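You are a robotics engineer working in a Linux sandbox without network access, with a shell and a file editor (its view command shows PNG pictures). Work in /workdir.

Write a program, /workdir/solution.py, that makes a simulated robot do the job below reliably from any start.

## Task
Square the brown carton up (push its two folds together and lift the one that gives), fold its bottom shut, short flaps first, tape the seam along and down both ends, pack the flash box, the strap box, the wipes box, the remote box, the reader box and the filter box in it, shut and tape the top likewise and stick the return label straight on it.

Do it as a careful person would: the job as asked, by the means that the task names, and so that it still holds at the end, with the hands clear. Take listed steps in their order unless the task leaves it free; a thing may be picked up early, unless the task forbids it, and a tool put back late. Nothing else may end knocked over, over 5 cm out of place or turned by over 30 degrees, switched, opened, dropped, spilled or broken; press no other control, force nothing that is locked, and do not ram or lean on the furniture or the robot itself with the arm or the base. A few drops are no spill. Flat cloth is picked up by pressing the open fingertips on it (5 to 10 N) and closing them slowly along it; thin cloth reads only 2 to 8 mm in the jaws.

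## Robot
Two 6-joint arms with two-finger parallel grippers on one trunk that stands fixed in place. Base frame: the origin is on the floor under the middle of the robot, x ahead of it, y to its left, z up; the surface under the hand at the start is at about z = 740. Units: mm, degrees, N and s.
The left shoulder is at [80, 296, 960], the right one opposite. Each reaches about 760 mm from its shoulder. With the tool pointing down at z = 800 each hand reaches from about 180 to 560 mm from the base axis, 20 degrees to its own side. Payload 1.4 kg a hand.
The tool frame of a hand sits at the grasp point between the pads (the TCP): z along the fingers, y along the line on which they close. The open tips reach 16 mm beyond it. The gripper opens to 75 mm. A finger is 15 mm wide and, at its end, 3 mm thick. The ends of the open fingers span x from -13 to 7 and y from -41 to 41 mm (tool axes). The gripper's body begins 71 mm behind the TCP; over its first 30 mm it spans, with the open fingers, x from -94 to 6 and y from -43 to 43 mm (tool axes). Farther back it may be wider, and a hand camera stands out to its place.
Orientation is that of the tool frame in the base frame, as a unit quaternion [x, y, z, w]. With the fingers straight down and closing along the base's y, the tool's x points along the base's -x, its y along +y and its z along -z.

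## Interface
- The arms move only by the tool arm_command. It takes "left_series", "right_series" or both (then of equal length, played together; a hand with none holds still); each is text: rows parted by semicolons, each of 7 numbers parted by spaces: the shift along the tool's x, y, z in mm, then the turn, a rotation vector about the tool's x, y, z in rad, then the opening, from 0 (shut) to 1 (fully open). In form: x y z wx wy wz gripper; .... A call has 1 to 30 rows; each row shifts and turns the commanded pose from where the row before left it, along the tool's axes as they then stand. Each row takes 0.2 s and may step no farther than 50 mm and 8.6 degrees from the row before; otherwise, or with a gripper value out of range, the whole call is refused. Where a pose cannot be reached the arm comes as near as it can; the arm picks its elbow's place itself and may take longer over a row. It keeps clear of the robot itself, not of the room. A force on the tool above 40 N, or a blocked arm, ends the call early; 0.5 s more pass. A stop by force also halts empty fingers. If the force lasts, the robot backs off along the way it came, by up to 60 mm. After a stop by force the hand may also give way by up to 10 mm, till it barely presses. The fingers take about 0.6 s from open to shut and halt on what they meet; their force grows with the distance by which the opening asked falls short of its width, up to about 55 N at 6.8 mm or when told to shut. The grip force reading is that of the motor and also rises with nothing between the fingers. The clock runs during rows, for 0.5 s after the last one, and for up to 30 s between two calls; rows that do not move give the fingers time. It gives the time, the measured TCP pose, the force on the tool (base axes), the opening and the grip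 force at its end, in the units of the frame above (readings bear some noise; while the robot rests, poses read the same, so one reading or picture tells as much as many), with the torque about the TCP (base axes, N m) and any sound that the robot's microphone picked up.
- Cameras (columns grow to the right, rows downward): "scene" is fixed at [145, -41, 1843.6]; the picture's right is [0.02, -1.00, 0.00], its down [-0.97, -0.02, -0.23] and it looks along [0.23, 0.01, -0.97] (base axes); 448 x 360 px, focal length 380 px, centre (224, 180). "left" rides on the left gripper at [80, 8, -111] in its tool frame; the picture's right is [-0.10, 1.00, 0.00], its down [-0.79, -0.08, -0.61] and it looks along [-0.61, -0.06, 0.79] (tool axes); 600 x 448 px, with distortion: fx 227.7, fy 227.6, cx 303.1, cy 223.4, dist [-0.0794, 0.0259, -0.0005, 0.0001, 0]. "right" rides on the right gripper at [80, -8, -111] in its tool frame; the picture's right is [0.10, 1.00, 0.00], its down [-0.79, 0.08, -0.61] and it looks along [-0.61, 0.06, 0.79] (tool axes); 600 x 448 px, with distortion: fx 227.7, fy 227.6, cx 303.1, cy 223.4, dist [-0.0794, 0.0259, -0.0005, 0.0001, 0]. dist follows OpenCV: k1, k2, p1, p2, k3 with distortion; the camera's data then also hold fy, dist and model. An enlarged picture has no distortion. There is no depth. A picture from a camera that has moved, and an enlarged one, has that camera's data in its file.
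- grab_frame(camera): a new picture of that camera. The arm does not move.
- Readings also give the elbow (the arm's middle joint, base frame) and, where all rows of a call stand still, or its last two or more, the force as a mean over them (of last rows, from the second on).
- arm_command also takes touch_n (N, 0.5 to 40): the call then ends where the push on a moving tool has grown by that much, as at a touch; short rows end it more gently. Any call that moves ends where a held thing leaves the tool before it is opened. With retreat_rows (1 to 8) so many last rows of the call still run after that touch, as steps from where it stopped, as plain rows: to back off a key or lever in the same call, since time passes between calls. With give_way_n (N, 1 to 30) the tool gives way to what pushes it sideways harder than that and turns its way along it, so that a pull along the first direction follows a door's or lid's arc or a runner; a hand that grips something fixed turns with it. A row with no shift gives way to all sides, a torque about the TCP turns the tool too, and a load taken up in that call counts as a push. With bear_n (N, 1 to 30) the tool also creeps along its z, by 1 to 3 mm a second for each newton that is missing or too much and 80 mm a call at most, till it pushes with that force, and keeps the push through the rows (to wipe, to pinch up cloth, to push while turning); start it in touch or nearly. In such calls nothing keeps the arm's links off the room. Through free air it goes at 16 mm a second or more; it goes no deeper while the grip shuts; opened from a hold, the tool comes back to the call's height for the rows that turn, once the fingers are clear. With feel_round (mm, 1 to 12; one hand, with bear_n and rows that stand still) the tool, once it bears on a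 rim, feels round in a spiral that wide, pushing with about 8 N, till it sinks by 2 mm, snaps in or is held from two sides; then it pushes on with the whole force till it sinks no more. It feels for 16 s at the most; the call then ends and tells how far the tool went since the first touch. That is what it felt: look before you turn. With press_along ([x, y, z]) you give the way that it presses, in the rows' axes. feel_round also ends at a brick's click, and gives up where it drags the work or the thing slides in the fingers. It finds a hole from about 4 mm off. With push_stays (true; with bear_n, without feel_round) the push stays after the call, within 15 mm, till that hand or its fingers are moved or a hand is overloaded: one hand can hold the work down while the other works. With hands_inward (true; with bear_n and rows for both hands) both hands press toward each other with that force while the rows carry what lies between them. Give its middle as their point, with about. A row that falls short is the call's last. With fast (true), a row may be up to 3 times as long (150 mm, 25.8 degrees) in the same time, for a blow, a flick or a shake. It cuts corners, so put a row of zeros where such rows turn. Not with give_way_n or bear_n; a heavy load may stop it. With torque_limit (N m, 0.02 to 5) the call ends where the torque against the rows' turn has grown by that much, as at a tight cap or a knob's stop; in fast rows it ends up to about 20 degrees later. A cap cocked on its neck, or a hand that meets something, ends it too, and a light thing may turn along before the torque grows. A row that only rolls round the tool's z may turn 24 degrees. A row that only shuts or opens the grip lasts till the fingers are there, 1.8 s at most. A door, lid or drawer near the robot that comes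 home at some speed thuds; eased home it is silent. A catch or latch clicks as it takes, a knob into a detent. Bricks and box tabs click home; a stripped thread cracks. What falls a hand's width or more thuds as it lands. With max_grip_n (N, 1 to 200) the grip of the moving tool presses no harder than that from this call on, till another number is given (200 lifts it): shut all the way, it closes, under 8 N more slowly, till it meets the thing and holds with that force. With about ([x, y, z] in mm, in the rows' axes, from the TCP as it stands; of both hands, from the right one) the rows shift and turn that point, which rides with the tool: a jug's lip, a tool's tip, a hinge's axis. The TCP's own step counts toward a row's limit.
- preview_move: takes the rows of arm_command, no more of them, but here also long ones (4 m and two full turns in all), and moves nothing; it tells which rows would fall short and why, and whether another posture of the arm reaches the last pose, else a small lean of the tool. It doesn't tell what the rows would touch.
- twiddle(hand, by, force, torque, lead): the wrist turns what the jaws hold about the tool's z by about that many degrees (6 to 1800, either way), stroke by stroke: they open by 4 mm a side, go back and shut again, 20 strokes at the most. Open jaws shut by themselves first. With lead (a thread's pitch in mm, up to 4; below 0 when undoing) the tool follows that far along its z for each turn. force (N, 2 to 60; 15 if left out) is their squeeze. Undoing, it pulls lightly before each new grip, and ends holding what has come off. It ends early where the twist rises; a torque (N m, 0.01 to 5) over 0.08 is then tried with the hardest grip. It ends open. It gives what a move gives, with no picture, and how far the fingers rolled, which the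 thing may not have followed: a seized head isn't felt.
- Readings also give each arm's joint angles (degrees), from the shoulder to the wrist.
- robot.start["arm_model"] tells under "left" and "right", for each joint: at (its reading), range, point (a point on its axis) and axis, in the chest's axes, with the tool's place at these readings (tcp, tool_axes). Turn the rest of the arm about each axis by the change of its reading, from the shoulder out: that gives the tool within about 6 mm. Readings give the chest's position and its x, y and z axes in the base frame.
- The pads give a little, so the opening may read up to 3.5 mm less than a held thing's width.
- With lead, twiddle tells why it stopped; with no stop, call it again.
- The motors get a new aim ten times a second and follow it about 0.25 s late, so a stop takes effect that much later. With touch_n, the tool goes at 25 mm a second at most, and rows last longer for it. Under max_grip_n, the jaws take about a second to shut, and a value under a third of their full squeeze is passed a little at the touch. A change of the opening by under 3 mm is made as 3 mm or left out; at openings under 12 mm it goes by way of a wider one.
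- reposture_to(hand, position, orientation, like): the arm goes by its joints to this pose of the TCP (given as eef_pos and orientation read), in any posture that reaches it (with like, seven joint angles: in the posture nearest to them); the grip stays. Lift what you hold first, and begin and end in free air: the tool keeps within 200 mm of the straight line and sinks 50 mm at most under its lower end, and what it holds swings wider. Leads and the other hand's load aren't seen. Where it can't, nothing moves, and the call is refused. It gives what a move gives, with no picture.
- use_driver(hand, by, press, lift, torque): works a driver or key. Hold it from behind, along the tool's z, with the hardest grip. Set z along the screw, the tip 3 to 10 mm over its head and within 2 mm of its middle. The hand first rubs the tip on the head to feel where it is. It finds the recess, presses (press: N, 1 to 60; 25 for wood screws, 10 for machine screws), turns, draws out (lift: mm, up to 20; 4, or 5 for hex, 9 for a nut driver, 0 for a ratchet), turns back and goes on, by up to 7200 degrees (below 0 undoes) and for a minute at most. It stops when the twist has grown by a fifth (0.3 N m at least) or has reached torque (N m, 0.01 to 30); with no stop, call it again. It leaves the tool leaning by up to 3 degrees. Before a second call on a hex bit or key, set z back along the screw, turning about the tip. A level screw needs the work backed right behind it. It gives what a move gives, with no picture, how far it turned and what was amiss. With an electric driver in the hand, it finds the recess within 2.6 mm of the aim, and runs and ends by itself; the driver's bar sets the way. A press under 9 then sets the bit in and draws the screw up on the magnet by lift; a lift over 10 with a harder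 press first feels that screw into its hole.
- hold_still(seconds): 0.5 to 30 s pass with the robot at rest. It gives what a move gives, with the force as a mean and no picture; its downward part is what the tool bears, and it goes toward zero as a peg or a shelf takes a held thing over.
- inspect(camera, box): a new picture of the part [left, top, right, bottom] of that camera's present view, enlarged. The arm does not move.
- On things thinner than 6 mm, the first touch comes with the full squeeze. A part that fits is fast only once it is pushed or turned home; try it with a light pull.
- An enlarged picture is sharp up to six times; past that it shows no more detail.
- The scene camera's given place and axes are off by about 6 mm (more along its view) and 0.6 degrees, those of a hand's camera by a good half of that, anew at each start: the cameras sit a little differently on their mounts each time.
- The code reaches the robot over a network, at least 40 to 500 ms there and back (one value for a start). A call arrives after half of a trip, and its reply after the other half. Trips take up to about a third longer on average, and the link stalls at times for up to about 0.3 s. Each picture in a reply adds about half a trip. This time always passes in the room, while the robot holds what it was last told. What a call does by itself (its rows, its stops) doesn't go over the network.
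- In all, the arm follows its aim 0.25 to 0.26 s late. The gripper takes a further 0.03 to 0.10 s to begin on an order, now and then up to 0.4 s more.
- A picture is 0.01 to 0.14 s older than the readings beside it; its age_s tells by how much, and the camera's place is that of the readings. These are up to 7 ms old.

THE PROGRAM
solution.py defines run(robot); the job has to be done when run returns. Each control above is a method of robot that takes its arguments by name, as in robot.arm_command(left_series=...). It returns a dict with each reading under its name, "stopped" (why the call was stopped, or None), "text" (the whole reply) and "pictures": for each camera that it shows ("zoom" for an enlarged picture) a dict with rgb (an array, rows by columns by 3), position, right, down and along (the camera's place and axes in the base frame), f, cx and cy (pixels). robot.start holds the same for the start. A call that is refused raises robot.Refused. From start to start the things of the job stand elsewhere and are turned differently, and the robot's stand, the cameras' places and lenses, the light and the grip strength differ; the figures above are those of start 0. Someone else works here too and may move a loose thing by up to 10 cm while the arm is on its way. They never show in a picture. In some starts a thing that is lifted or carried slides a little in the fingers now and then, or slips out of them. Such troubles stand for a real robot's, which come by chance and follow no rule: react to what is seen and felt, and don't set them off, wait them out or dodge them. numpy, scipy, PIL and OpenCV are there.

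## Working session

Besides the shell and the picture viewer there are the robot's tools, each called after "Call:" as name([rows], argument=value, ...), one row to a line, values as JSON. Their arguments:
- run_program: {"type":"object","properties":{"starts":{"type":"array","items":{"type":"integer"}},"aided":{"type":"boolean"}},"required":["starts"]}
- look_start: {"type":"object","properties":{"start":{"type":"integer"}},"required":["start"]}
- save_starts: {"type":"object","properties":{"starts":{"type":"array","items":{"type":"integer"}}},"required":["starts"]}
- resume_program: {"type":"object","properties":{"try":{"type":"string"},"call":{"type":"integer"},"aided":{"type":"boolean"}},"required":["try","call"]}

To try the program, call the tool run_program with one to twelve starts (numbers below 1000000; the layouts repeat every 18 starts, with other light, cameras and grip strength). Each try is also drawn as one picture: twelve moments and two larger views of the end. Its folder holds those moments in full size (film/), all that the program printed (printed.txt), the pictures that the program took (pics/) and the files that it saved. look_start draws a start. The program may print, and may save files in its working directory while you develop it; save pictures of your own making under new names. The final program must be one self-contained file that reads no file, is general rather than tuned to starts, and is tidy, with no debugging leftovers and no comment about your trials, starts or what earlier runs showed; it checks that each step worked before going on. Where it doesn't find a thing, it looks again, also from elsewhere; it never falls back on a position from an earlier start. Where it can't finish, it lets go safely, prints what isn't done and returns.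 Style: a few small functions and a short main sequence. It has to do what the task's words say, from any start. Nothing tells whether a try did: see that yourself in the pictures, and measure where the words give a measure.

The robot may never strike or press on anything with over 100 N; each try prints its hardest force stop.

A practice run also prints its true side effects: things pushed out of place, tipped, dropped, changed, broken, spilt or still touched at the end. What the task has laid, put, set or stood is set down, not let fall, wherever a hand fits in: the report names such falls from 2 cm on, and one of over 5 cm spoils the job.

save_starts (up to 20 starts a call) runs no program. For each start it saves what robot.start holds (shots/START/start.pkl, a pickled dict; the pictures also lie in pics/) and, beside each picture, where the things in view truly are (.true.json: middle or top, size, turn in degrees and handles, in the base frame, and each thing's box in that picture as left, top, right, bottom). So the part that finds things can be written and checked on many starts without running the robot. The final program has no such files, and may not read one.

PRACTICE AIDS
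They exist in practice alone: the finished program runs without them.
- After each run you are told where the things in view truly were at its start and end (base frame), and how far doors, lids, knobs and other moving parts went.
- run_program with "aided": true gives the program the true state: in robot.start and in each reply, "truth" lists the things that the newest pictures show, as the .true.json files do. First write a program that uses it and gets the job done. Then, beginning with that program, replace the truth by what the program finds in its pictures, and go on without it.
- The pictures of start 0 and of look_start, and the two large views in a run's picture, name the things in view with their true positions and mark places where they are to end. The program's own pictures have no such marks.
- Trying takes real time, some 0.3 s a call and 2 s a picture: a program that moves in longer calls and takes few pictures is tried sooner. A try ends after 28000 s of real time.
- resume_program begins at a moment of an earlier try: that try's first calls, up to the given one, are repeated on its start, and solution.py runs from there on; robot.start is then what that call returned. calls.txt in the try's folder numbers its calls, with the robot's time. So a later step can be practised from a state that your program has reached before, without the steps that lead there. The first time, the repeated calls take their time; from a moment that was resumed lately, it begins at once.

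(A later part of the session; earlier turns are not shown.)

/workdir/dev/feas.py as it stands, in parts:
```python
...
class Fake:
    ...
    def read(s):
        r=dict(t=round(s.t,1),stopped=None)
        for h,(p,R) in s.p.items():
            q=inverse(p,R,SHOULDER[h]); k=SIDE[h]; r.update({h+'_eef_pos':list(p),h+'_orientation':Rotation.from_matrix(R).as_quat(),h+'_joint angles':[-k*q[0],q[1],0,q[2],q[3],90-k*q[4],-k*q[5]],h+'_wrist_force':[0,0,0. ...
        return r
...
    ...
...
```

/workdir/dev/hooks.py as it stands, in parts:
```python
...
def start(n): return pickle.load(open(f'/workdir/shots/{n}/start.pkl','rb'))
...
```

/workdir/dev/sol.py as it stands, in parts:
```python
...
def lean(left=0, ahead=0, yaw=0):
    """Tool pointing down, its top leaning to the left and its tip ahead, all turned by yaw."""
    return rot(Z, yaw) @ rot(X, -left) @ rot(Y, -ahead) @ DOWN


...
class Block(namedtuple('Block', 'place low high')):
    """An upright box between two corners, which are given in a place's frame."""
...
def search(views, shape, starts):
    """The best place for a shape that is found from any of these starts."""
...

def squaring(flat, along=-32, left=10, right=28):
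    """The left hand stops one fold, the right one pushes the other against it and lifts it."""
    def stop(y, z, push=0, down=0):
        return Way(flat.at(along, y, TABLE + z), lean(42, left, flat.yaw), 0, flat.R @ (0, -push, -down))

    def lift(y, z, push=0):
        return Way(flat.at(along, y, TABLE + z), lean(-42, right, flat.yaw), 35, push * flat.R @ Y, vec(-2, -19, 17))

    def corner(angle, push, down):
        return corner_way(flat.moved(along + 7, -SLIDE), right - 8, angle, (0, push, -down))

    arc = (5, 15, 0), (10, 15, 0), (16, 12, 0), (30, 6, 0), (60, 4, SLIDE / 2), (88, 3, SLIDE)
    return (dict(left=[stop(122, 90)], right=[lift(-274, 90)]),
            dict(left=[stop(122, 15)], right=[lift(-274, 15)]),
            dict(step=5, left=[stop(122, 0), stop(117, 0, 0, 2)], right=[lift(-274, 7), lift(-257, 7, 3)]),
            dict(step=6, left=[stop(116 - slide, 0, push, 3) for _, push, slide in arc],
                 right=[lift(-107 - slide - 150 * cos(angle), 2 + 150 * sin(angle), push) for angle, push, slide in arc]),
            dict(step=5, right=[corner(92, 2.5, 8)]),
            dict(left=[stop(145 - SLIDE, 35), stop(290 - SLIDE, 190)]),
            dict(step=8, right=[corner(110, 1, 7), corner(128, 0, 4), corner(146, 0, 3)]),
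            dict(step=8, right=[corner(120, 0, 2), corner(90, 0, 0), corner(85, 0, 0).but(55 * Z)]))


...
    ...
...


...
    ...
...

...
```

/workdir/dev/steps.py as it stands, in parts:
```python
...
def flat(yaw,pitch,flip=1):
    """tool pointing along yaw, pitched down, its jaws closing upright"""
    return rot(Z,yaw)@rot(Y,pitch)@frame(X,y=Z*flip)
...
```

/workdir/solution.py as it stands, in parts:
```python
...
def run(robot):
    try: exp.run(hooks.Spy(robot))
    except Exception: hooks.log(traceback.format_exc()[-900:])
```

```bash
            hug(5, (start, kind.z, pitch, 0, 0), (start, kind.z, pitch, 0, 9)), hug(15, *turn),
            hug(4, (end, level, last, 0, 9), (end, level, last, 0, 0), (end, level, last, 25, 0)),
            hug(15, (end, level + 55, 0, 40, 0)))


def short_flaps(place, hinge, deepest, ahead):
    """Each hand folds the short flap on its side in to its deepest angle, and draws out again."""
    frame = place.moved(yaw=90)

    def way(side, angle, off=0, out=62):
        along, normal = vec(0, -side * sin(angle), cos(angle)), vec(0, side * cos(angle), sin(angle))
        R = lean(0, np.interp(angle, (0, 60, 150), (ahead, ahead - 12, 3)), frame.yaw) @ DOWN
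        R = R @ rot(X, -side * np.interp(angle, (0, 80, 150), (45, 30, 18))) @ DOWN @ rot(Z, 90 * side)
        return Way(frame.world(vec(0, side * 110, hinge) + out * along + (1.5 + off) * normal), R, 0,
                   frame.R @ normal * (-3 if angle > 5 and not off else 0))

    return (both(15, lambda side: [way(side, 0, 35, 110)]), both(15, lambda side: [way(side, 0, 22)]),
            both(10, lambda side: [way(side, min(angle, deepest[side])) for angle in range(0, 157, 12)]),
            both(10, lambda side: [way(side, min(angle, deepest[side]), 2) for angle in (125, 105, 85)]
                 + [way(side, 90, 120)]))


def swivelling(hand, place, end, z, ahead):
    """A hand pinches the long flap on its side and drags the carton to end."""
    def pinch(at, up, grip):
        return Way(at.at(0, SIDE[hand] * 76, z + up), lean(0, ahead, at.yaw), grip, ZERO, ZERO)

    return ({hand: [pinch(place, 60, 50)]}, {hand: [pinch(place, 0, 50)], 'step': 10},
            {hand: [pinch(place, 0, 0)], 'max_grip_n': 200},
            {hand: [*(pinch(place.toward(end, k / 8), 3, 0) for k in range(9)), pinch(end, 0, 0)], 'step': 10, 'turn': 4},
            {hand: [pinch(end, 0, 50)]}, {hand: [pinch(end, 60, 50)]})


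def flap_way(place, side, hinge, angle, along=-15, push=0, off=0, out=63):
    """A fingertip on a long flap that stands at an angle, out from its hinge and off its face."""
    normal = vec(0, side * cos(angle), sin(angle))
    point = vec(along, side * 74, hinge) + out * vec(0, -side * sin(angle), cos(angle)) + (1.5 + off) * normal
    return Way(place.world(point), lean(side * 55, 0, place.yaw + (30 if side > 0 else -5)), 0,
               -push * place.R @ normal, vec(-2, -3 * side, 16))


def flap_fold(place, side, hinge):
    """Ways that hover beside a long flap, come up to it and fold it shut."""
    return ([flap_way(place, side, hinge, 0, off=40, out=115)],
            [flap_way(place, side, hinge, 0, off=off, out=66) for off in (22, 2)],
            [flap_way(place, side, hinge, angle, np.interp(angle, (45, 80), (-15, -15 - 18 * side)), 5.5)
             for angle in (0, 8, 15, 22, 30, 45, 60, 75, 90)])


def pin_way(place, top, along, across, push, up=0, drag=0):
    """The left fingertip on the shut flaps, leaning well to the left."""
    return Way(place.at(along, across, top + up), lean(59, 0, place.yaw + 22), 0, place.R @ (drag, 0, -push),
               vec(-2, -3, 16))


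def pinning(place, hinge):
    """The left hand slides over the seam, to hold both shut flaps, and the right one leaves."""
    return (dict(step=5, left=[pin_way(place, hinge + 2, -40, *stop) for stop in ((11, 5), (-14, 3), (-14, 12))]),
            dict(right=[flap_way(place, -1, hinge, 90, 3, off=3), flap_way(place, -1, hinge, 90, 3, off=90, out=10)]))


def bottom_long_flaps(place):
    """Both hands fold the long flaps at once."""
    hinge = UPSIDE_DOWN + 50.5
    return (*(both(step, lambda side: flap_fold(place, side, hinge)[k]) for k, step in enumerate((15, 10, 8))),
            *pinning(place, hinge))


def top_long_flaps(place):
    """The left hand holds the near short flap down on the boxes while the right long flap is folded, then its own."""
    def press(along, z, *force):
        return Way(place.at(along, 28, hinge + z), lean(-4, 25, place.yaw), 0, place.R @ (force or ZERO))

    def hold(push, down):
        return flap_way(place, -1, hinge, 90, 15, out=58).but(force=place.R @ (0, push, -down))

    hinge = UPRIGHT + 50.5
    left, right = (flap_fold(place, side, hinge) for side in (1, -1))
    return (dict(left=[press(-58, 110)], right=right[0]),
            dict(step=8, left=[press(-58, 32), press(-52, 2, 0, 0, -3), press(-50, -17, 0, 0, -13)]),
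            dict(step=10, right=right[1]),
            dict(step=8, left=10 * [press(-50, -17, 0, -4, -13)], right=right[2] + [hold(0, 15)]),
            dict(step=12, left=[press(-52, 7), press(-70, 120), left[0][0].but(25 * Z), *left[0], *left[1]]),
            dict(step=8, left=left[2], right=5 * [hold(4, 15)] + [hold(push, 12) for push in (3, 2, 1, 0)]),
            *pinning(place, hinge))


class Grasp(namedtuple('Grasp', 'p R')):
    """The tool's pose in the frame of what it holds."""

    def way(self, at, point, axes, grip=0, force=ZERO):
        """Puts the held thing's point at on point, with these axes."""
        return Way(point, axes @ self.R, grip, force, (at - self.p) @ self.R)


FROM_BEHIND = Grasp(vec(50, 0, -2), lean(0, 15) @ rot(Z, 180))  # leaves the camera over the gun's head, for taping


def from_front(ahead):
    return Grasp(vec(45, 0, -2), lean(0, ahead))


def gun_pick(grasp, place):
    """Hovers over the lying gun's handle, goes down, grips it and lifts it."""
    def way(up, grip):
        return [grasp.way(ZERO, place.at(0, 0, GUN_LEVEL + up), place.R, grip)]

    return (dict(right=way(90, 60)), dict(step=12, right=way(0, 60)), dict(right=way(0, 0), max_grip_n=200),
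            dict(step=12, right=way(100, 0)))


def stroke(place, top, grasp):
    """Rolls tape up the far end, along the seam and down the near end, and cuts it; the left hand holds the carton."""
    def gun(along, up, steep, push=0, down=0):
        axes = place.R @ rot(Y, steep) @ rot(X, 90)
        return grasp.way(ROLLER, place.at(along, 0, top + up), axes, 0, place.R @ (push, 0, -down))

    def pin(*numbers, **more):
        return pin_way(place, top, *numbers, **more)

    return (dict(right=[gun(150, 55, 62)]), dict(right=[gun(150, 0, 70), gun(140, -52, 82)]),
            dict(step=4, left=[pin(-40, -14, 12), *2 * [pin(-40, -14, 12, drag=5)], *5 * [pin(-40, -14, 12)]],
                 right=[gun(127, -52, 82), gun(121.5, -52, 82, -9), gun(121.5, -8, 82, -9), gun(124, 16, 80),
                        gun(100, 18, 76), gun(100, 11.5, 76, 0, 7), gun(60, 11.5, 68, 0, 7), gun(30, 11.5, 58, 0, 7)]),
            dict(step=10, left=[pin(-40, -14, 0, 12), pin(-20, 50, 0, 12), pin(-20, 50, 12)]),
            dict(step=4, left=5 * [pin(-20, 50, 12)] + 2 * [pin(-20, 50, 20, drag=-5)],
                 right=[gun(-40, 11.5, 50, 0, 7), gun(-100, 11.5, 42, 0, 7), gun(-104, 14, 42), gun(-126, 14, 40),
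                        gun(-126, -14, 38), gun(-121.5, -14, 38, 9), gun(-121.5, -60, 38, 9)]),
            dict(turn=1.5, right=[gun(-121.5, -60, 52, 9)]),
            dict(step=5, left=[pin(-20, 50, 12)], right=[gun(-140, -55, 52)]),
            dict(left=[pin(-20, 50, 0, 5), pin(-20, 110, 0, 70)], right=[gun(-150, -30, 52), gun(-150, 50, 50)]))


# a box's place in the carton, the floor under it, and how far the hand leans ahead to take it, to set it and aside
Berth = namedtuple('Berth', 'along across floor take ahead aside')
BERTHS = [Berth(55, 28, 748, 28, 32, 17), Berth(55, -27, 748, 28, 32, 17), Berth(50, -36, 780, 12, 24, 13),
          Berth(50, 42, 788, 12, 24, 13), Berth(48, 31, 748, 20, 26, 17), Berth(48, -29, 748, 20, 26, 17)]


def box_size(box):
    (low, high), = box.solids
    return vec(*high) - low


def box_pick(box, place, ahead):
    """Hovers over a box, goes down, grips its sides and lifts it."""
    def way(back, up, grip):
        return Way(place.at(-back, 0, 744 + max(height - 4, 22) + up), lean(0, ahead, place.yaw), grip, ZERO, ZERO)

    _, width, height = box_size(box)
    wide = min(width + 24, 75)
    return (dict(left=[way(20, 75, wide)]), dict(step=12, left=[way(0, 35, wide), way(0, 0, wide)]),
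            dict(left=[way(0, 0, 0)], max_grip_n=25), dict(step=12, left=[way(0, 30, 0), way(20, 85, 0)]))


def box_drop(box, berth, place, taken):
    """Lowers a box, which was gripped with the lean taken, between the flaps to its berth, and leaves it there."""
    def ways(grip):
        return [Way(place.at(along - back, berth.across * share, z),
                    lean(-np.sign(berth.across) * berth.aside * share, ahead, place.yaw), grip, ZERO, ZERO)
                for back, share, z in ((3, 0, 985), (3, 0, 865), (3, .3, 835), (0, 1, max(level + 12, 812)), (0, 1, level))]

    length, width, height = box_size(box)
    ahead, up = max(berth.ahead, taken - 8), max(height - 4, 22)
    along = berth.along - (up - height / 2) * sin(ahead - taken)
    level = berth.floor + up + 6 + length / 4 * abs(sin(ahead - taken))
    return (dict(left=ways(0)[:1]), dict(step=10, left=ways(0)[1:]), dict(left=ways(width + 8)[-1:]),
            dict(left=ways(width + 8)[-2::-1]))


def label_axes(yaw, pitch):
    """The tool pointing along yaw and down by pitch, with one finger above the other."""
    return rot(Z, yaw) @ rot(Y, pitch) @ np.column_stack([-Y, -Z, X])


def label_pick(feeder, pitch=25, aside=0):
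    """Slips the jaws over the label's free end, grips it and peels it off the feeder."""
    def way(back, up, grip):
        return Way(feeder.at(-57 - back, 0, 820 + up), label_axes(feeder.yaw + aside, pitch), grip, ZERO, ZERO)

    return (dict(right=[way(35, 80, 34)]), dict(step=10, right=[way(35, 10, 34), way(0, 0, 34)]),
            dict(right=[way(0, 0, 0)], max_grip_n=200), dict(step=8, right=[way(25, 25, 0), way(25, 60, 0), way(10, 140, 0)]))


def label_stick(place, aside, pitch=28):
    """The right hand lays the label down from its far end on, and the left one holds it and smooths it."""
    def lay(along, up, grip=0):
        return Way(spot.at(along, 0, top + up), label_axes(place.yaw + aside, pitch), grip)

    def rub(along, across, up, push=0):
        return Way(spot.at(along, across, top + up), lean(35, 15, place.yaw), 0, -push * Z, vec(-2, -3, 16))

    spot, top = place.moved(20, -30), UPRIGHT + 53
    smooth = [way for across in (0, -24, 24) for end in (-72, 30)
              for way in (rub(-10, across, 8), rub(-10, across, 0, 8), rub(end, across, 0, 8), rub(end, across, 8))]
    return (dict(right=[lay(-45, 120)], left=[rub(15, 120, 90)]), dict(step=10, right=[lay(-45, 80)]),
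            dict(step=3, right=[lay(-45, 62), lay(-52, 45), lay(-60, 25), lay(-64, 6)]),
            dict(step=8, left=[rub(15, 0, 50), rub(15, 0, 2), rub(15, 0, 0, 8)]), dict(right=[lay(-64, 8, 11)]),
            dict(step=4, right=[lay(-92, 15, 11), lay(-100, 50, 11)]),
            dict(right=[lay(-60, 110, 11).but(place.R @ (0, -120, 0))]),
            dict(step=6, left=[rub(15, 0, 8), *smooth, rub(30, 24, 70)]))
EOF
cat > src/8_job.py <<'EOF'


# ---------------------------------------------------------------- the job

GUN_BALLS = vec((-40, 0, 0, 16), (0, 0, 0, 16), (105, 3, 0, 30), (105, 50, 0, 30), (155, 3, 0, 30), (155, 50, 0, 30),
                (195, -12, 0, 30), (228, -25, 0, 28))


class Planner(Bench):
    """Suits plans to the arms' reach and to the room on the table, and carries them out."""

    def strain(self, phases, ignore):
        """How badly a plan falls short of the joints' limits and of room."""
        total = 0
        for hand, arm in self.arms.items():
            ways = [way for phase in phases for way in phase.get(hand, ())]
            if ways:
                q = arm.solve(ways)
                total += 2 * max(9 - slack(q - arm.offsets).min(), 0) ** 2
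                total += max(8 - self.clearance(hand, q, ways[0].grip, (*ignore, *HANDS)).min(), 0) ** 2 / 3
        return total

    def crowding(self, thing, place):
        """How badly a thing at a place would overhang the table or come near others."""
        grid = vec(*itertools.product(np.linspace(0, 1, 5), np.linspace(0, 1, 5), (0, 1)))
        points = place.world(np.vstack([low + grid * (vec(*high) - low) for low, high in thing.solids]))
        points[:, 2] = np.maximum(points[:, 2], TABLE + 5)
        gaps = [block.distance(points).min() for name, blocks in self.blocks.items()
                if name not in (thing.name, 'table') for block in blocks]
        return max(10 - self.inset(points).min(), 0) ** 2 / 20 + max(25 - min(gaps), 0) ** 2 / 5

    def choose(self, thing, plan, place):
        """The phases of a plan for a place, with the numbers that suit it best."""
        def worth(x):
            return -self.strain(plan(place, *x), [thing.name]) - (((x - usual) / 10) ** 2).sum()

        usual = vec(*plan.__defaults__ or ())
        return plan(place, *climb(worth, usual, np.full(len(usual), 8), 2))

    def station(self, thing, guesses, *plans):
        """A place for a thing, near one of the guesses, where there is room for it and for all these plans."""
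        def worth(x, guess):
            place, numbers = Place(*x[:3]), iter(x[3:])
            phases = [phase for plan in plans for phase in plan(place, *(next(numbers) for _ in plan.__defaults__ or ()))]
            stray = (x - (*guess, *usual)) / (60, 60, *np.full(len(x) - 2, 10))
            return -self.strain(phases, [thing.name]) - self.crowding(thing, place) - (stray ** 2).sum()

        usual = [number for plan in plans for number in plan.__defaults__ or ()]
        tries = [(climb(lambda x: worth(x, guess), (*guess, *usual), (24, 24, *np.full(len(usual) + 1, 8)), 2), guess)
                 for guess in guesses]
        return Place(*max(tries, key=lambda found: worth(*found))[0][:3])

    def hover(self, phase):
        for hand in HANDS:
            if hand in phase:
                self.travel(hand, *phase[hand])

    def approach(self, thing, plan, free=HANDS):
        """Hovers where a plan begins until the thing is seen to stay where it was. Gives the other phases."""
        place = self.find(thing, free=free)
        phases = self.choose(thing, plan, place)
        for _ in range(4):
            self.hover(phases[0])
            hands = [hand for hand in HANDS if hand in phases[0]]
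            place = self.find(thing, near=hands, free=free)
            phases = self.choose(thing, plan, place)
            if all(norm(self.arms[hand].aim.tcp - phases[0][hand][0].tcp) < 20 for hand in hands):
                self.do(phases[0])
                return phases[1:]
        raise Failed(f'the {thing.name} does not stay where it is')

    def do(self, *phases):
        for phase in phases:
            if self.move(**phase):
                raise Failed('a hand was stopped')

    def withdraw(self, *hands):
        for hand in hands or HANDS:
            self.rest(hand, 1)


class Job(Planner):
    """The steps of the job."""

    def __init__(self, robot):
        super().__init__(robot)
        self.home = self.grasp = None

    def middle(self, x, yaw):
        """A place for the carton between the tray and the tape gun, at least x ahead."""
        return Place(max(x, self.places['table'].x + 90), (self.places['tray'].y + self.home.y) / 4, yaw)

    def prepare(self):
        self.calibrate()
        self.survey()
        for thing in TRAY, GUN, FEEDER, FLAT:
            self.find(thing)
        self.home = self.places[GUN.name]
        tray = self.places['tray']
        self.blocks['boxes'] = [Block(tray, (-150, -72, 0), (150, 72, 785))]

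    def square(self):
        low, start, arc, hold, leave, over, back = self.approach(FLAT, squaring)
        self.do(low)
        for hand in HANDS:
            way, = low[hand]
            self.go(hand, way.but(-25 * Z), touch_n=4)
            rise = (self.arms[hand].point(way.at)[2] - TABLE) * Z
            for phase in start, arc:
                phase[hand] = [way.but(rise) for way in phase[hand]]
        self.do(start, arc, hold, leave, over)
        self.wait(2)
        self.do(back)
        self.note(lying(), self.places['carton'].moved(0, -SLIDE))
        self.withdraw()

    def tip(self, kind, thing, after, guess, pitch, *plans):
        """Turns the carton by a quarter, to a place that suits the next plans."""
        place = self.find(thing)
        end = self.station(after, [guess], lambda end, pitch=pitch: tipping(kind, place, end, pitch), *plans)
        self.do(*self.approach(thing, lambda place, pitch=pitch: tipping(kind, place, end, pitch)))
        self.note(after, end)
        self.withdraw()

    def fold_short_flaps(self, height, lower, deepest):
        down, fold, back = self.approach(carton(height, OPEN, lower),
                                         lambda place, ahead=20: short_flaps(place, height + 46.5, deepest, ahead))
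        self.do(down, fold)
        self.wait(9)
        self.do(back)
        self.withdraw()

    def swivel(self, hand, thing, guess, *plans):
        """Drags the carton by a long flap to a place that suits the next plans."""
        z = thing.solids[0][1][2] - 16
        place = self.find(thing)
        end = self.station(thing, [guess], lambda end, ahead=45: swivelling(hand, place, end, z, ahead), *plans)
        self.do(*self.approach(thing, lambda place, ahead=45: swivelling(hand, place, end, z, ahead)))
        self.note(thing, end)
        self.withdraw()

    def take_gun(self, plan, free=HANDS):
        down, shut, up = self.approach(GUN, plan, free)
        self.do(down)
        self.wait()
        place, way = self.places[GUN.name], down[RIGHT][0]
        p, R = self.right.pose()
        self.grasp = Grasp((place.local(p) - GUN_LEVEL * Z) * (1, 0, 1), place.R.T @ way.R @ rot(Y, rotvec(way.R.T @ R)[1]))
        self.do(shut)
        if not 12 < self.right.width < 28:
            raise Failed('the tape gun is not in the jaws')
        self.forget(GUN.name)
        middles = (GUN_BALLS[:, :3] - self.grasp.p) @ self.grasp.R
        self.right.load = Load(4.6, ((60, 10, 4) - self.grasp.p) @ self.grasp.R, np.c_[middles, GUN_BALLS[:, 3]])
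        self.do(up)

    def lay_gun(self, place):
        hover, down, _, _ = gun_pick(self.grasp, place)
        way, = down[RIGHT]
        self.travel(RIGHT, hover[RIGHT][0].but(grip=0))
        self.do(dict(step=10, right=[way.but(4 * Z, grip=0)]))
        self.right.load = Load()
        self.do(dict(right=[way.but(grip=0)]), down, hover)
        self.note(GUN, place)

    def turn_gun(self):
        """Lays the gun down so that it can be gripped from behind."""
        place = self.find(GUN)
        self.blocks['work'] = [Block(self.middle(400, 0), (-150, -170, 0), (150, 170, 790))]
        guesses = [place.moved(40)._replace(yaw=yaw).moved(-90) for yaw in (80, -80)]
        park = self.station(GUN, guesses, lambda park: gun_pick(FROM_BEHIND, park),
                            lambda park, ahead=10: gun_pick(from_front(ahead), park) + gun_pick(from_front(ahead), place))
        del self.blocks['work']
        self.move_gun(park)

    def move_gun(self, end):
        self.take_gun(lambda place, ahead=10: gun_pick(from_front(ahead), place) + gun_pick(from_front(ahead), end)[:0])
        self.lay_gun(end)
        self.withdraw(RIGHT)

    def seal(self, height, lower, plan):
        """Folds the long flaps shut and tapes the seam."""
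        self.do(*self.approach(carton(height, HALF_SHUT, lower), plan))
        shut = carton(height, SHUT, lower)
        self.note(shut, self.places['carton'])
        self.take_gun(lambda place: gun_pick(FROM_BEHIND, place), [RIGHT])
        park = self.places[GUN.name]
        place = self.find(shut, near=[LEFT], free=())
        hover, *phases = stroke(place, height + 52.5, self.grasp)
        self.hover(hover)
        self.do(*phases)
        self.withdraw(LEFT)
        self.lay_gun(park)
        self.withdraw(RIGHT)

    def pack(self, box, berth):
        open_carton = carton(UPRIGHT, OPEN, SHUT)
        down, shut, up = self.approach(box, lambda place, ahead=berth.take: box_pick(box, place, ahead))
        self.do(down, shut)
        if abs(self.left.width - box_size(box)[1]) > 6:
            raise Failed(f'the {box.name} is not in the jaws')
        self.forget(box.name)
        self.left.load = Load(1, 5 * Z, [(x, 0, 5, 30) for x in (-22, 22)])
        self.do(up)
        z = self.places[box.name].R.T @ down[LEFT][0].R @ Z
        hover, lower, let_go, back = box_drop(box, berth, self.find(open_carton, free=[RIGHT]), atan2(z[0], -z[2]))
        self.hover(hover)
        self.do(lower)
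        self.wait()
        self.left.load = Load()
        self.do(let_go, back)

    def find_boxes(self):
        tray = self.find(TRAY)
        views = self.views
        for box in BOXES:
            self.places[box.name] = tray
            self.find(box)
        del self.blocks['boxes']

    def label(self):
        self.do(*self.approach(FEEDER, label_pick))
        shut = carton(UPRIGHT, SHUT, SHUT)
        phases = self.choose(shut, lambda place, pitch=28: label_stick(place, 0, pitch), self.find(shut, free=[LEFT]))
        self.hover(phases[0])
        self.do(*phases[1:])
        self.withdraw()

    def stand_up(self):
        self.tip(STAND_UP, lying(), carton(UPSIDE_DOWN), self.middle(330, -90), 62,
                 lambda place, ahead=20: short_flaps(place, UPSIDE_DOWN + 46.5, {1: 138, -1: 138}, ahead))

    def shut_bottom(self):
        self.fold_short_flaps(UPSIDE_DOWN, OPEN, {1: 138, -1: 138})

    def turn_bottom(self):
        self.swivel(LEFT, carton(UPSIDE_DOWN, HALF_SHUT), self.middle(450, -22), bottom_long_flaps,
                    lambda place: stroke(place, UPSIDE_DOWN + 52.5, FROM_BEHIND))

    def tape_bottom(self):
        self.seal(UPSIDE_DOWN, OPEN, bottom_long_flaps)

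    def flip_once(self):
        self.tip(FIRST_FLIP, carton(UPSIDE_DOWN, SHUT), ON_END, self.middle(405, 0), 69,
                 lambda place, pitch=64: tipping(SECOND_FLIP, place, place, pitch))

    def flip_again(self):
        self.tip(SECOND_FLIP, ON_END, carton(UPRIGHT, OPEN, SHUT), self.middle(400, 0), 64,
                 lambda place: box_drop(BOXES[0], BERTHS[0], place, 28))

    def pack_four(self):
        self.find_boxes()
        for box, berth in zip(BOXES[:4], BERTHS):
            self.pack(box, berth)
        self.withdraw()

    def pack_two(self):
        open_carton = carton(UPRIGHT, OPEN, SHUT)
        self.swivel(RIGHT, open_carton, self.middle(385, 90),
                    lambda place: box_drop(BOXES[4], BERTHS[4], place.moved(yaw=-180), 20),
                    lambda place, ahead=20: short_flaps(place.moved(yaw=-180), UPRIGHT + 46.5, {1: 100, -1: 145}, ahead))
        self.note(open_carton, self.places['carton'].moved(yaw=-180))
        for box, berth in zip(BOXES[4:], BERTHS[4:]):
            self.pack(box, berth)
        self.withdraw()

    def shut_top(self):
        self.fold_short_flaps(UPRIGHT, SHUT, {1: 100, -1: 145})

    def turn_top(self):
        self.swivel(LEFT, carton(UPRIGHT, HALF_SHUT, SHUT), self.middle(450, -22), top_long_flaps,
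                    lambda place: stroke(place, UPRIGHT + 52.5, FROM_BEHIND), lambda place, pitch=28: label_stick(place, 0, pitch))

    def tape_top(self):
        self.seal(UPRIGHT, SHUT, top_long_flaps)

    def return_gun(self):
        self.move_gun(self.home)


STEPS = ('prepare square stand_up shut_bottom turn_bottom turn_gun tape_bottom flip_once flip_again pack_four pack_two '
         'shut_top turn_top tape_top return_gun label').split()
EOF
tools/build; cat > dev/feas.py <<'EOF'
"""plans the whole job on ideal arms for the known layouts"""
import sys; from hooks import *
T="""210,-80|425,270,0|400,5,0|336,-388,10|474,-510,0|635,-70,0; 180,24|397,374,-4|300,104,33|283,-233,5|478,-452,-3|634,55,-9; 220,-32|405,314,1|422,66,-22|317,-346,17|491,-486,-9|655,25,-14; 310,138|548,436,185|500,205,0|436,-188,10|574,-310,0|740,135,0; 305,-10|495,295,3|455,44,17|422,-310,5|555,-468,-9|765,20,-20; 175,-24|390,325,0|319,81,20|308,-333,15|447,-473,-14|615,2,-9; 262,-65|497,240,-4|424,-20,-9|400,-368,0|552,-544,-4|758,-2,-6; 258,96|447,425,13|409,137,1|373,-230,13|538,-394,0|753,105,1; 255,38|490,368,-3|405,108,-7|365,-275,12|484,-455,0|712,44,3; 352,-15|572,312,2|542,69,-15|488,-321,6|607,-470,6|840,12,-19; 250,130|465,470,0|409,175,19|423,-196,24|575,-355,-26|742,140,-9; 312,129|525,467,0|514,215,22|424,-158,7|620,-322,2|795,176,-10; 256,-4|480,325,0|397,62,19|415,-324,14|562,-472,-21|746,49,-12; 210,40|410,382,0|394,127,-3|334,-270,8|518,-456,34|688,30,0; 315,-14|530,324,0|535,66,-3|413,-319,10|620,-481,7|770,-38,10; 165,34|383,372,-2|391,107,-9|300,-280,10|363,-448,9|655,55,13; 275,-24|470,315,4|500,48,-2|403,-330,4|540,-486,18|710,-29,7; 208,74|421,418,4|371,156,-4|338,-237,11|423,-415,23|657,94,7"""
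LAY=[[Place(*(list(map(float,p.split(',')))+[0])[:3]) for p in l.split('|')] for l in T.split(';')]
OFF=[(105,44),(105,-46),(-100,44),(-108,-46),(-5,-46),(0,44)]
class Fake:
    Refused=ValueError
    def __init__(s,st): s.start=st; s.p={h:Arm(h,st).reading for h in HANDS}; s.g={h:75 for h in HANDS}; s.t=0
    def read(s):
        r=dict(t=round(s.t,1),stopped=None)
        for h,(p,R) in s.p.items():
            q=inverse(p,R,SHOULDER[h]); k=SIDE[h]; r.update({h+'_eef_pos':list(p),h+'_orientation':Rotation.from_matrix(R).as_quat(),h+'_joint angles':[-k*q[0],q[1],0,q[2],q[3],90-k*q[4],-k*q[5]],h+'_wrist_force':[0,0,0.],h+'_gripper_width':max(s.g[h],s.hold if h==s.hand else 0),h+'_grip_force':0})
        return r
    hold=0; hand=None
    def arm_command(s,**k):
        for h in s.p:
            for row in k.get(h+'_series','').split(';'):
                if not row: continue
                v=vec(*row.split()); p,R=s.p[h]; s.p[h]=(p+R@v[:3],R@Rotation.from_rotvec(v[3:6]).as_matrix()); s.g[h]=75*v[6]
                assert norm(v[:3])<=50 and np.degrees(norm(v[3:6]))<=8.6,('LONG ROW',h,v)
        s.t+=.8+.2*(max(k.get(h+'_series','').count(';') for h in HANDS)+1); return s.read()
    def hold_still(s,seconds): s.t+=seconds; return s.read()
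class Dry(Job):
    def calibrate(s): pass
    def survey(s):
        for t,p in zip((TOP,TRAY,FLAT,GUN,FEEDER,LEAFLET),s.lay): s.note(t,p)
    def find(s,*forms,**k):
        t=forms[0]; p=s.places[t.name]
        if 'box' in t.name: p=s.lay[1].moved(*OFF[[b.name for b in BOXES].index(t.name)]).facing(0); s.robot.hold,s.robot.hand=box_size(t)[1],LEFT
        if 'gun' in t.name: s.robot.hold,s.robot.hand=19,RIGHT
        return s.note(t,p)
    def do(s,*phases):
        for p in phases:
            for h,a in s.arms.items():
                if h in p:
                    q=a.solve(p[h]); sl=slack(q); cl={n:s.clearance(h,q,p[h][0].grip,[m for m in [*s.blocks,*HANDS] if m!=n]).min() for n in [*s.blocks,*HANDS] if n!=h and n!='carton' and not n.endswith(' box') and not(n=='tape gun' and 'gun' in where())}
                    if sl.min()<s.worst.get(h,(5,))[0]: k=q[sl.argmin()]; s.worst[h]=(round(sl.min()),'j%d'%np.minimum(k-LOWER,UPPER-k).argmin())
                    n=min(cl,key=cl.get)
                    if cl[n]<s.worst.get(h+'c',(0,))[0] and not(n=='table' and a.load.weight>2): s.worst[h+'c']=(round(cl[n]),n)
            super().do(p)
if __name__=='__main__':
  os.makedirs('/tmp/dry',exist_ok=True); os.chdir('/tmp/dry')
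  for n in map(int,sys.argv[1:]):
    f=Fake(start(0)); j=Dry(f); j.lay=LAY[n]; out=[]; t0=time.process_time()
    for name in STEPS:
        j.worst={}
        try: getattr(j,name)()
        except Failed as e: out.append(f'{name} FAILED {e}'); break
        p=j.places['tape gun' if name=='turn_gun' else 'carton']
        if j.worst or name in('stand_up','turn_bottom','turn_gun','flip_again','turn_top'): out.append(name+' %.0f,%.0f,%.0f'%p+''.join(f' !{h[0]}:{a},{b}' for h,(a,b) in j.worst.items()))
    print(n,'t%.0f cpu%.0f'%(f.t,time.process_time()-t0),'; '.join(out),flush=True)
EOF
cd dev; time python3 feas.py 0
```

```text
Traceback (most recent call last):
  File "/workdir/dev/feas.py", line 47, in <module>
    try: getattr(j,name)()
         ~~~~~~~~~~~~~~~^^
  File "/workdir/dev/sol.py", line 1349, in square
    low, start, arc, hold, leave, over, back = self.approach(FLAT, squaring)
                                               ~~~~~~~~~~~~~^^^^^^^^^^^^^^^^
  File "/workdir/dev/sol.py", line 1309, in approach
    self.hover(phases[0])
    ~~~~~~~~~~^^^^^^^^^^^
  File "/workdir/dev/sol.py", line 1302, in hover
    self.travel(hand, *phase[hand])
    ~~~~~~~~~~~^^^^^^^^^^^^^^^^^^^^
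  File "/workdir/dev/sol.py", line 392, in travel
    stopped = self.go(hand, *(arm.way(q, way.grip) for q in postures[:-1]), way, step=48, turn=8.4)
  File "/workdir/dev/sol.py", line 350, in go
    return self.move(**{hand: ways}, **options)
           ~~~~~~~~~^^^^^^^^^^^^^^^^^^^^^^^^^^^
  File "/workdir/dev/sol.py", line 326, in move
    stopped = self.play(dict(zip(paths, zip(*rows[first:first + 30]))), options)
  File "/workdir/dev/hooks.py", line 32, in play
    r=_play(s,rows,options); state(s,rows); return r
                             ~~~~~^^^^^^^^
  File "/workdir/dev/hooks.py", line 22, in state
    r=G.last; more={k:v for k,v in r.items() if not k.startswith(('left','right','chest','stop')) and k not in('t','text','pictures','truth')}
      ^^^^^^
AttributeError: type object 'G' has no attribute 'last'

real	0m1.194s
user	0m0.798s
sys	0m0.238s
```

```bash
cd /workdir/dev; sed -i 's/j=Dry(f)/j=Dry(Spy(f))/; s/s.robot.hold,s.robot.hand/s.robot.robot.hold,s.robot.robot.hand/g' feas.py; time python3 feas.py 0; grep -v '^[#@]' /tmp/dry/log.txt | head
```

```text
0 t887 cpu17 square 400,-50,0 !l:-23,boxes; stand_up 312,-30,-90 !r:4,j2; turn_bottom 450,-30,-22; turn_gun 342,-476,80; flip_again 400,-30,0; pack_four 400,-30,0 !l:-2,table !l:-6,j2; pack_two 385,-30,-90 !l:-6,table; turn_top 450,-6,-22; label 450,-6,-22 !l:-6,right !r:-26,left
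LIMIT pack/hover/travel left -6 [-42.7 59.1 13.7 89. -16. -40.1]
LIMIT pack_four/pack/do left -6 [-42.7 59.1 13.7 89. -16. -40.1]
LIMIT pack/hover/travel left -6 [-42.7 59.2 13.6 89.1 -16. -40.1]
LIMIT pack_four/pack/do left -6 [-42.7 59.2 13.6 89.1 -16. -40.1]
real	0m17.462s
user	0m16.608s
sys	0m0.627s
```

```bash
cd /workdir; cat > tools/sub.py <<'EOF'
import glob,subprocess
def sub(*pairs):
    """replace text in whichever source file holds it"""
    for a,b in pairs:
        fs=[f for f in glob.glob('/workdir/src/*.py') if a in open(f).read()]
        assert len(fs)==1,(fs,a)
        s=open(fs[0]).read(); open(fs[0],'w').write(s.replace(a,b))
    subprocess.run('/workdir/tools/build')
def fn(name,text):
    """replace the function or method of this name"""
    import re
    hits=[(f,m) for f in glob.glob('/workdir/src/*.py') for m in re.finditer(r'^( *)(def|class) %s\b'%name,open(f).read(),re.M)]
    ind=len(text.lstrip('\n'))-len(text.lstrip('\n').lstrip(' ')) if text else None
    if len(hits)>1: hits=[h for h in hits if len(h[1][1])==ind]
    assert len(hits)==1,(name,hits)
    f,m=hits[0]; s=open(f).read(); e=re.compile(r'\n+(?= {0,%d}[^ \n])'%len(m[1])).search(s,m.end()); end=e.start() if e else len(s.rstrip('\n'))
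    open(f,'w').write(s[:m.start()]+text.strip('\n')+s[end:] if text else s[:m.start()]+s[end:].lstrip('\n'))
    subprocess.run('/workdir/tools/build')
EOF
cd tools; python3 - <<'EOF'
from sub import *
sub(("def squaring(flat, along=-32, left=10, right=28):","def squaring(flat, along=-32, aside=36, left=10, right=28):"),
("lean(42, left, flat.yaw)","lean(aside, left, flat.yaw)"),
("""        tray = self.places['tray']
        self.blocks['boxes'] = [Block(tray, (-150, -72, 0), (150, 72, 785))]
""","""        for box in BOXES:
            self.places[box.name] = self.places['tray']
            self.find(box)
"""),
("        self.find_boxes()\n",""),
("lambda place: box_drop(BOXES[0], BERTHS[0], place, 28))","lambda place: [phase for box, berth in zip(BOXES[:4], BERTHS) for phase in box_drop(box, berth, place, 20)[:2]])"),
("""            dict(right=[lay(-60, 110, 11).but(place.R @ (0, -120, 0))]),
""",""),
("""        self.do(*phases[1:])
        self.withdraw()
""","""        self.do(*phases[1:-1])
        self.withdraw(RIGHT)
        self.do(phases[-1])
        self.withdraw()
"""))
fn('find_boxes','')
EOF
cd ../dev; sed -i "s/ and not n.endswith(' box')/ and not(n.endswith(' box') and 'pack' in where())/" feas.py; (python3 feas.py 0 1 2 3 4 5 6 7 8 > /tmp/f1 &  python3 feas.py 9 10 11 12 13 14 15 16 17 > /tmp/f2; wait); cat /tmp/f1 /tmp/f2
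```

```text
0 t883 cpu17 square 400,-50,0 !l:0,table; stand_up 312,-30,-90 !r:4,j2; turn_bottom 450,-30,-22; turn_gun 342,-476,80; flip_again 400,-12,0; pack_four 400,-12,0 !l:-2,table; pack_two 385,-30,-90 !l:-6,table; turn_top 450,-6,-22; label 450,-6,-22 !l:-6,right !r:-26,left
1 t873 cpu18 square 330,58,33 !r:-2,tape gun; stand_up 330,17,-74 !l:-73,table !l:0,j2 !r:5,j3; turn_bottom 450,35,-22; turn_gun 307,-219,-88; flip_again 400,35,0; pack_four 400,35,0 !l:-2,table; pack_two 385,35,-90 !l:-6,table; turn_top 450,35,-22; tape_top 450,35,-22 !r:-8,leaflet; label 450,35,-22 !l:-6,right !r:-24,left
2 t872 cpu17 stand_up 312,-8,-88 !r:5,j2; turn_bottom 450,-8,-22; turn_gun 328,-264,-88; flip_again 400,-8,0; pack_four 400,-8,0 !l:-2,table; pack_two 385,-8,-90 !l:-6,table; turn_top 450,-8,-22; tape_top 450,-8,-22 !r:0,leaflet; label 450,-8,-22 !l:-6,right !r:-26,left
3 t878 cpu19 square 500,150,0 !l:-2,flash box; stand_up 400,50,-90; turn_bottom 450,62,-18; turn_gun 412,-194,-90; flip_again 430,62,0; pack_four 430,62,0 !l:-3,tray; pack_two 400,62,-90 !l:-6,table; turn_top 456,62,-20; label 456,62,-20 !l:-6,right !r:-24,left
4 t890 cpu18 square 471,-9,17 !r:-23,tape gun !l:-1,remote box; stand_up 395,-4,-90; turn_bottom 450,-4,-22; turn_gun 422,-443,72; flip_again 412,-4,0; pack_four 412,-4,0 !l:-2,table; pack_two 395,-4,-90 !l:-6,table; turn_top 450,-4,-22; label 450,-4,-22 !l:-6,right !r:-26,left
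5 t874 cpu18 square 338,29,20 !r:-25,tape gun; stand_up 198,-2,-90 !l:3,j3 !l:-19,table !r:3,j3; turn_bottom 450,-2,-22; turn_gun 319,-447,80; flip_again 400,-2,0; pack_four 400,-2,0 !l:-2,table; pack_two 385,-2,-90 !l:-6,table; turn_top 450,-2,-22; tape_top 450,-2,-22 !r:-16,leaflet; label 450,-2,-22 !l:-6,right !r:-26,left
6 t873 cpu18 square 415,-74,-9 !l:0,table !r:-7,tape gun; stand_up 346,-50,-88 !r:-1,j3; turn_bottom 450,-32,-22; turn_gun 424,-481,80; flip_again 400,-14,0; pack_four 400,-14,0 !l:-2,table; pack_two 385,-32,-90 !l:-6,table; turn_top 450,-8,-22; label 450,-8,-22 !l:-6,right !r:-26,left
7 t875 cpu18 square 410,82,1 !l:0,table !r:-4,tape gun; stand_up 336,37,-90 !l:4,j2; turn_bottom 450,49,-20; turn_gun 366,-204,-88; flip_again 400,49,0; pack_four 400,49,0 !l:-2,table; pack_two 385,49,-90 !l:-6,table; turn_top 450,49,-22; label 450,49,-22 !l:-6,right !r:-24,left
8 t876 cpu18 square 398,53,-7 !l:0,table; stand_up 339,11,-90; turn_bottom 450,23,-22; turn_gun 388,-178,-66 !r:-30,label feeder; tape_bottom 450,23,-22 !r:-30,label feeder; flip_again 400,23,0; pack_four 400,23,0 !l:-2,table; pack_two 385,23,-90 !l:-6,table; turn_top 450,23,-22; tape_top 450,23,-22 !r:-30,label feeder; label 450,23,-22 !l:-6,right !r:-25,left
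9 t885 cpu19 square 528,16,-15 !l:-1,reader box; stand_up 424,-20,-90 !l:-12,remote box; turn_bottom 486,-14,-14; turn_gun 464,-429,64; flip_again 430,16,0; pack_four 430,16,0 !l:-2,table; pack_two 418,-2,-90 !l:-6,table; turn_top 486,22,-14; label 486,22,-14 !l:-6,right !r:-27,left
10 t877 cpu19 square 427,123,19 !l:0,table !r:-12,tape gun; stand_up 310,98,-90 !l:-2,j2; turn_bottom 444,74,-18; turn_gun 372,-187,-80; flip_again 400,68,0; pack_four 400,68,0 !l:-2,table; pack_two 385,68,-90 !l:-6,table; turn_top 450,68,-20; label 450,68,-20 !l:-6,right !r:-23,left
11 t877 cpu19 square 535,164,22 !r:-44,tape gun !l:0,table; stand_up 384,5,-90; turn_bottom 450,77,-18; turn_gun 424,-178,-80; flip_again 432,71,0; pack_four 432,71,0 !l:-2,table; pack_two 402,77,-90 !l:-6,table; turn_top 456,71,-20; label 456,71,-20 !l:-6,right !r:-23,left
12 t889 cpu17 square 415,10,19 !l:0,table; stand_up 334,66,-90 !l:1,j2; turn_bottom 450,0,-22; turn_gun 432,-439,72; flip_again 400,0,0; pack_four 400,0,0 !l:-2,table; pack_two 385,0,-90 !l:-6,table; turn_top 450,0,-22; label 450,0,-22 !l:-6,right !r:-26,left
13 t871 cpu17 square 391,72,-3 !l:0,table; stand_up 312,28,-90 !l:5,j2; turn_bottom 450,28,-22; turn_gun 352,-224,-80; flip_again 400,28,0; pack_four 400,28,0 !l:-2,table; pack_two 385,28,-90 !l:-6,table; turn_top 450,28,-22; label 450,28,-22 !r:-25,left !l:-6,right
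14 t890 cpu19 square 532,11,-3 !l:0,table; stand_up 405,1,-90; turn_bottom 462,1,-22; turn_gun 437,-443,78; flip_again 417,1,0; pack_four 417,1,0 !l:-2,table; pack_two 405,1,-90 !l:-6,table; turn_top 456,1,-20; label 456,1,-20 !l:-6,right !r:-26,left
15 t870 cpu18 square 382,53,-9 !l:0,table; stand_up 324,23,-90; turn_bottom 450,23,-22; turn_gun 228,-220,-96; flip_again 400,23,0; pack_four 400,23,0 !l:-2,table; pack_two 385,23,-90 !l:-6,table; turn_top 450,23,-22; label 450,23,-22 !r:-25,left !l:-6,right
16 t882 cpu17 square 498,-7,-2 !l:0,table; stand_up 365,-4,-90; turn_bottom 450,-4,-22; turn_gun 397,-452,80; flip_again 400,-4,0; pack_four 400,-4,0 !l:-2,table; pack_two 385,-4,-90 !l:-6,table; turn_top 450,-4,-22; label 450,-4,-22 !r:-26,left !l:-6,right
17 t878 cpu18 square 367,101,-4 !l:0,table; stand_up 324,45,-92 !l:0,j2; turn_bottom 450,45,-20; turn_gun 320,-165,-36 !r:-14,label feeder; tape_bottom 450,45,-20 !r:-14,label feeder; flip_again 400,45,0; pack_four 400,45,0 !l:-2,table; pack_two 385,45,-90 !l:-6,table; turn_top 450,45,-22; tape_top 450,45,-22 !r:-14,label feeder; label 450,45,-22 !r:-3,j5 !l:-6,right !r:-24,left
```

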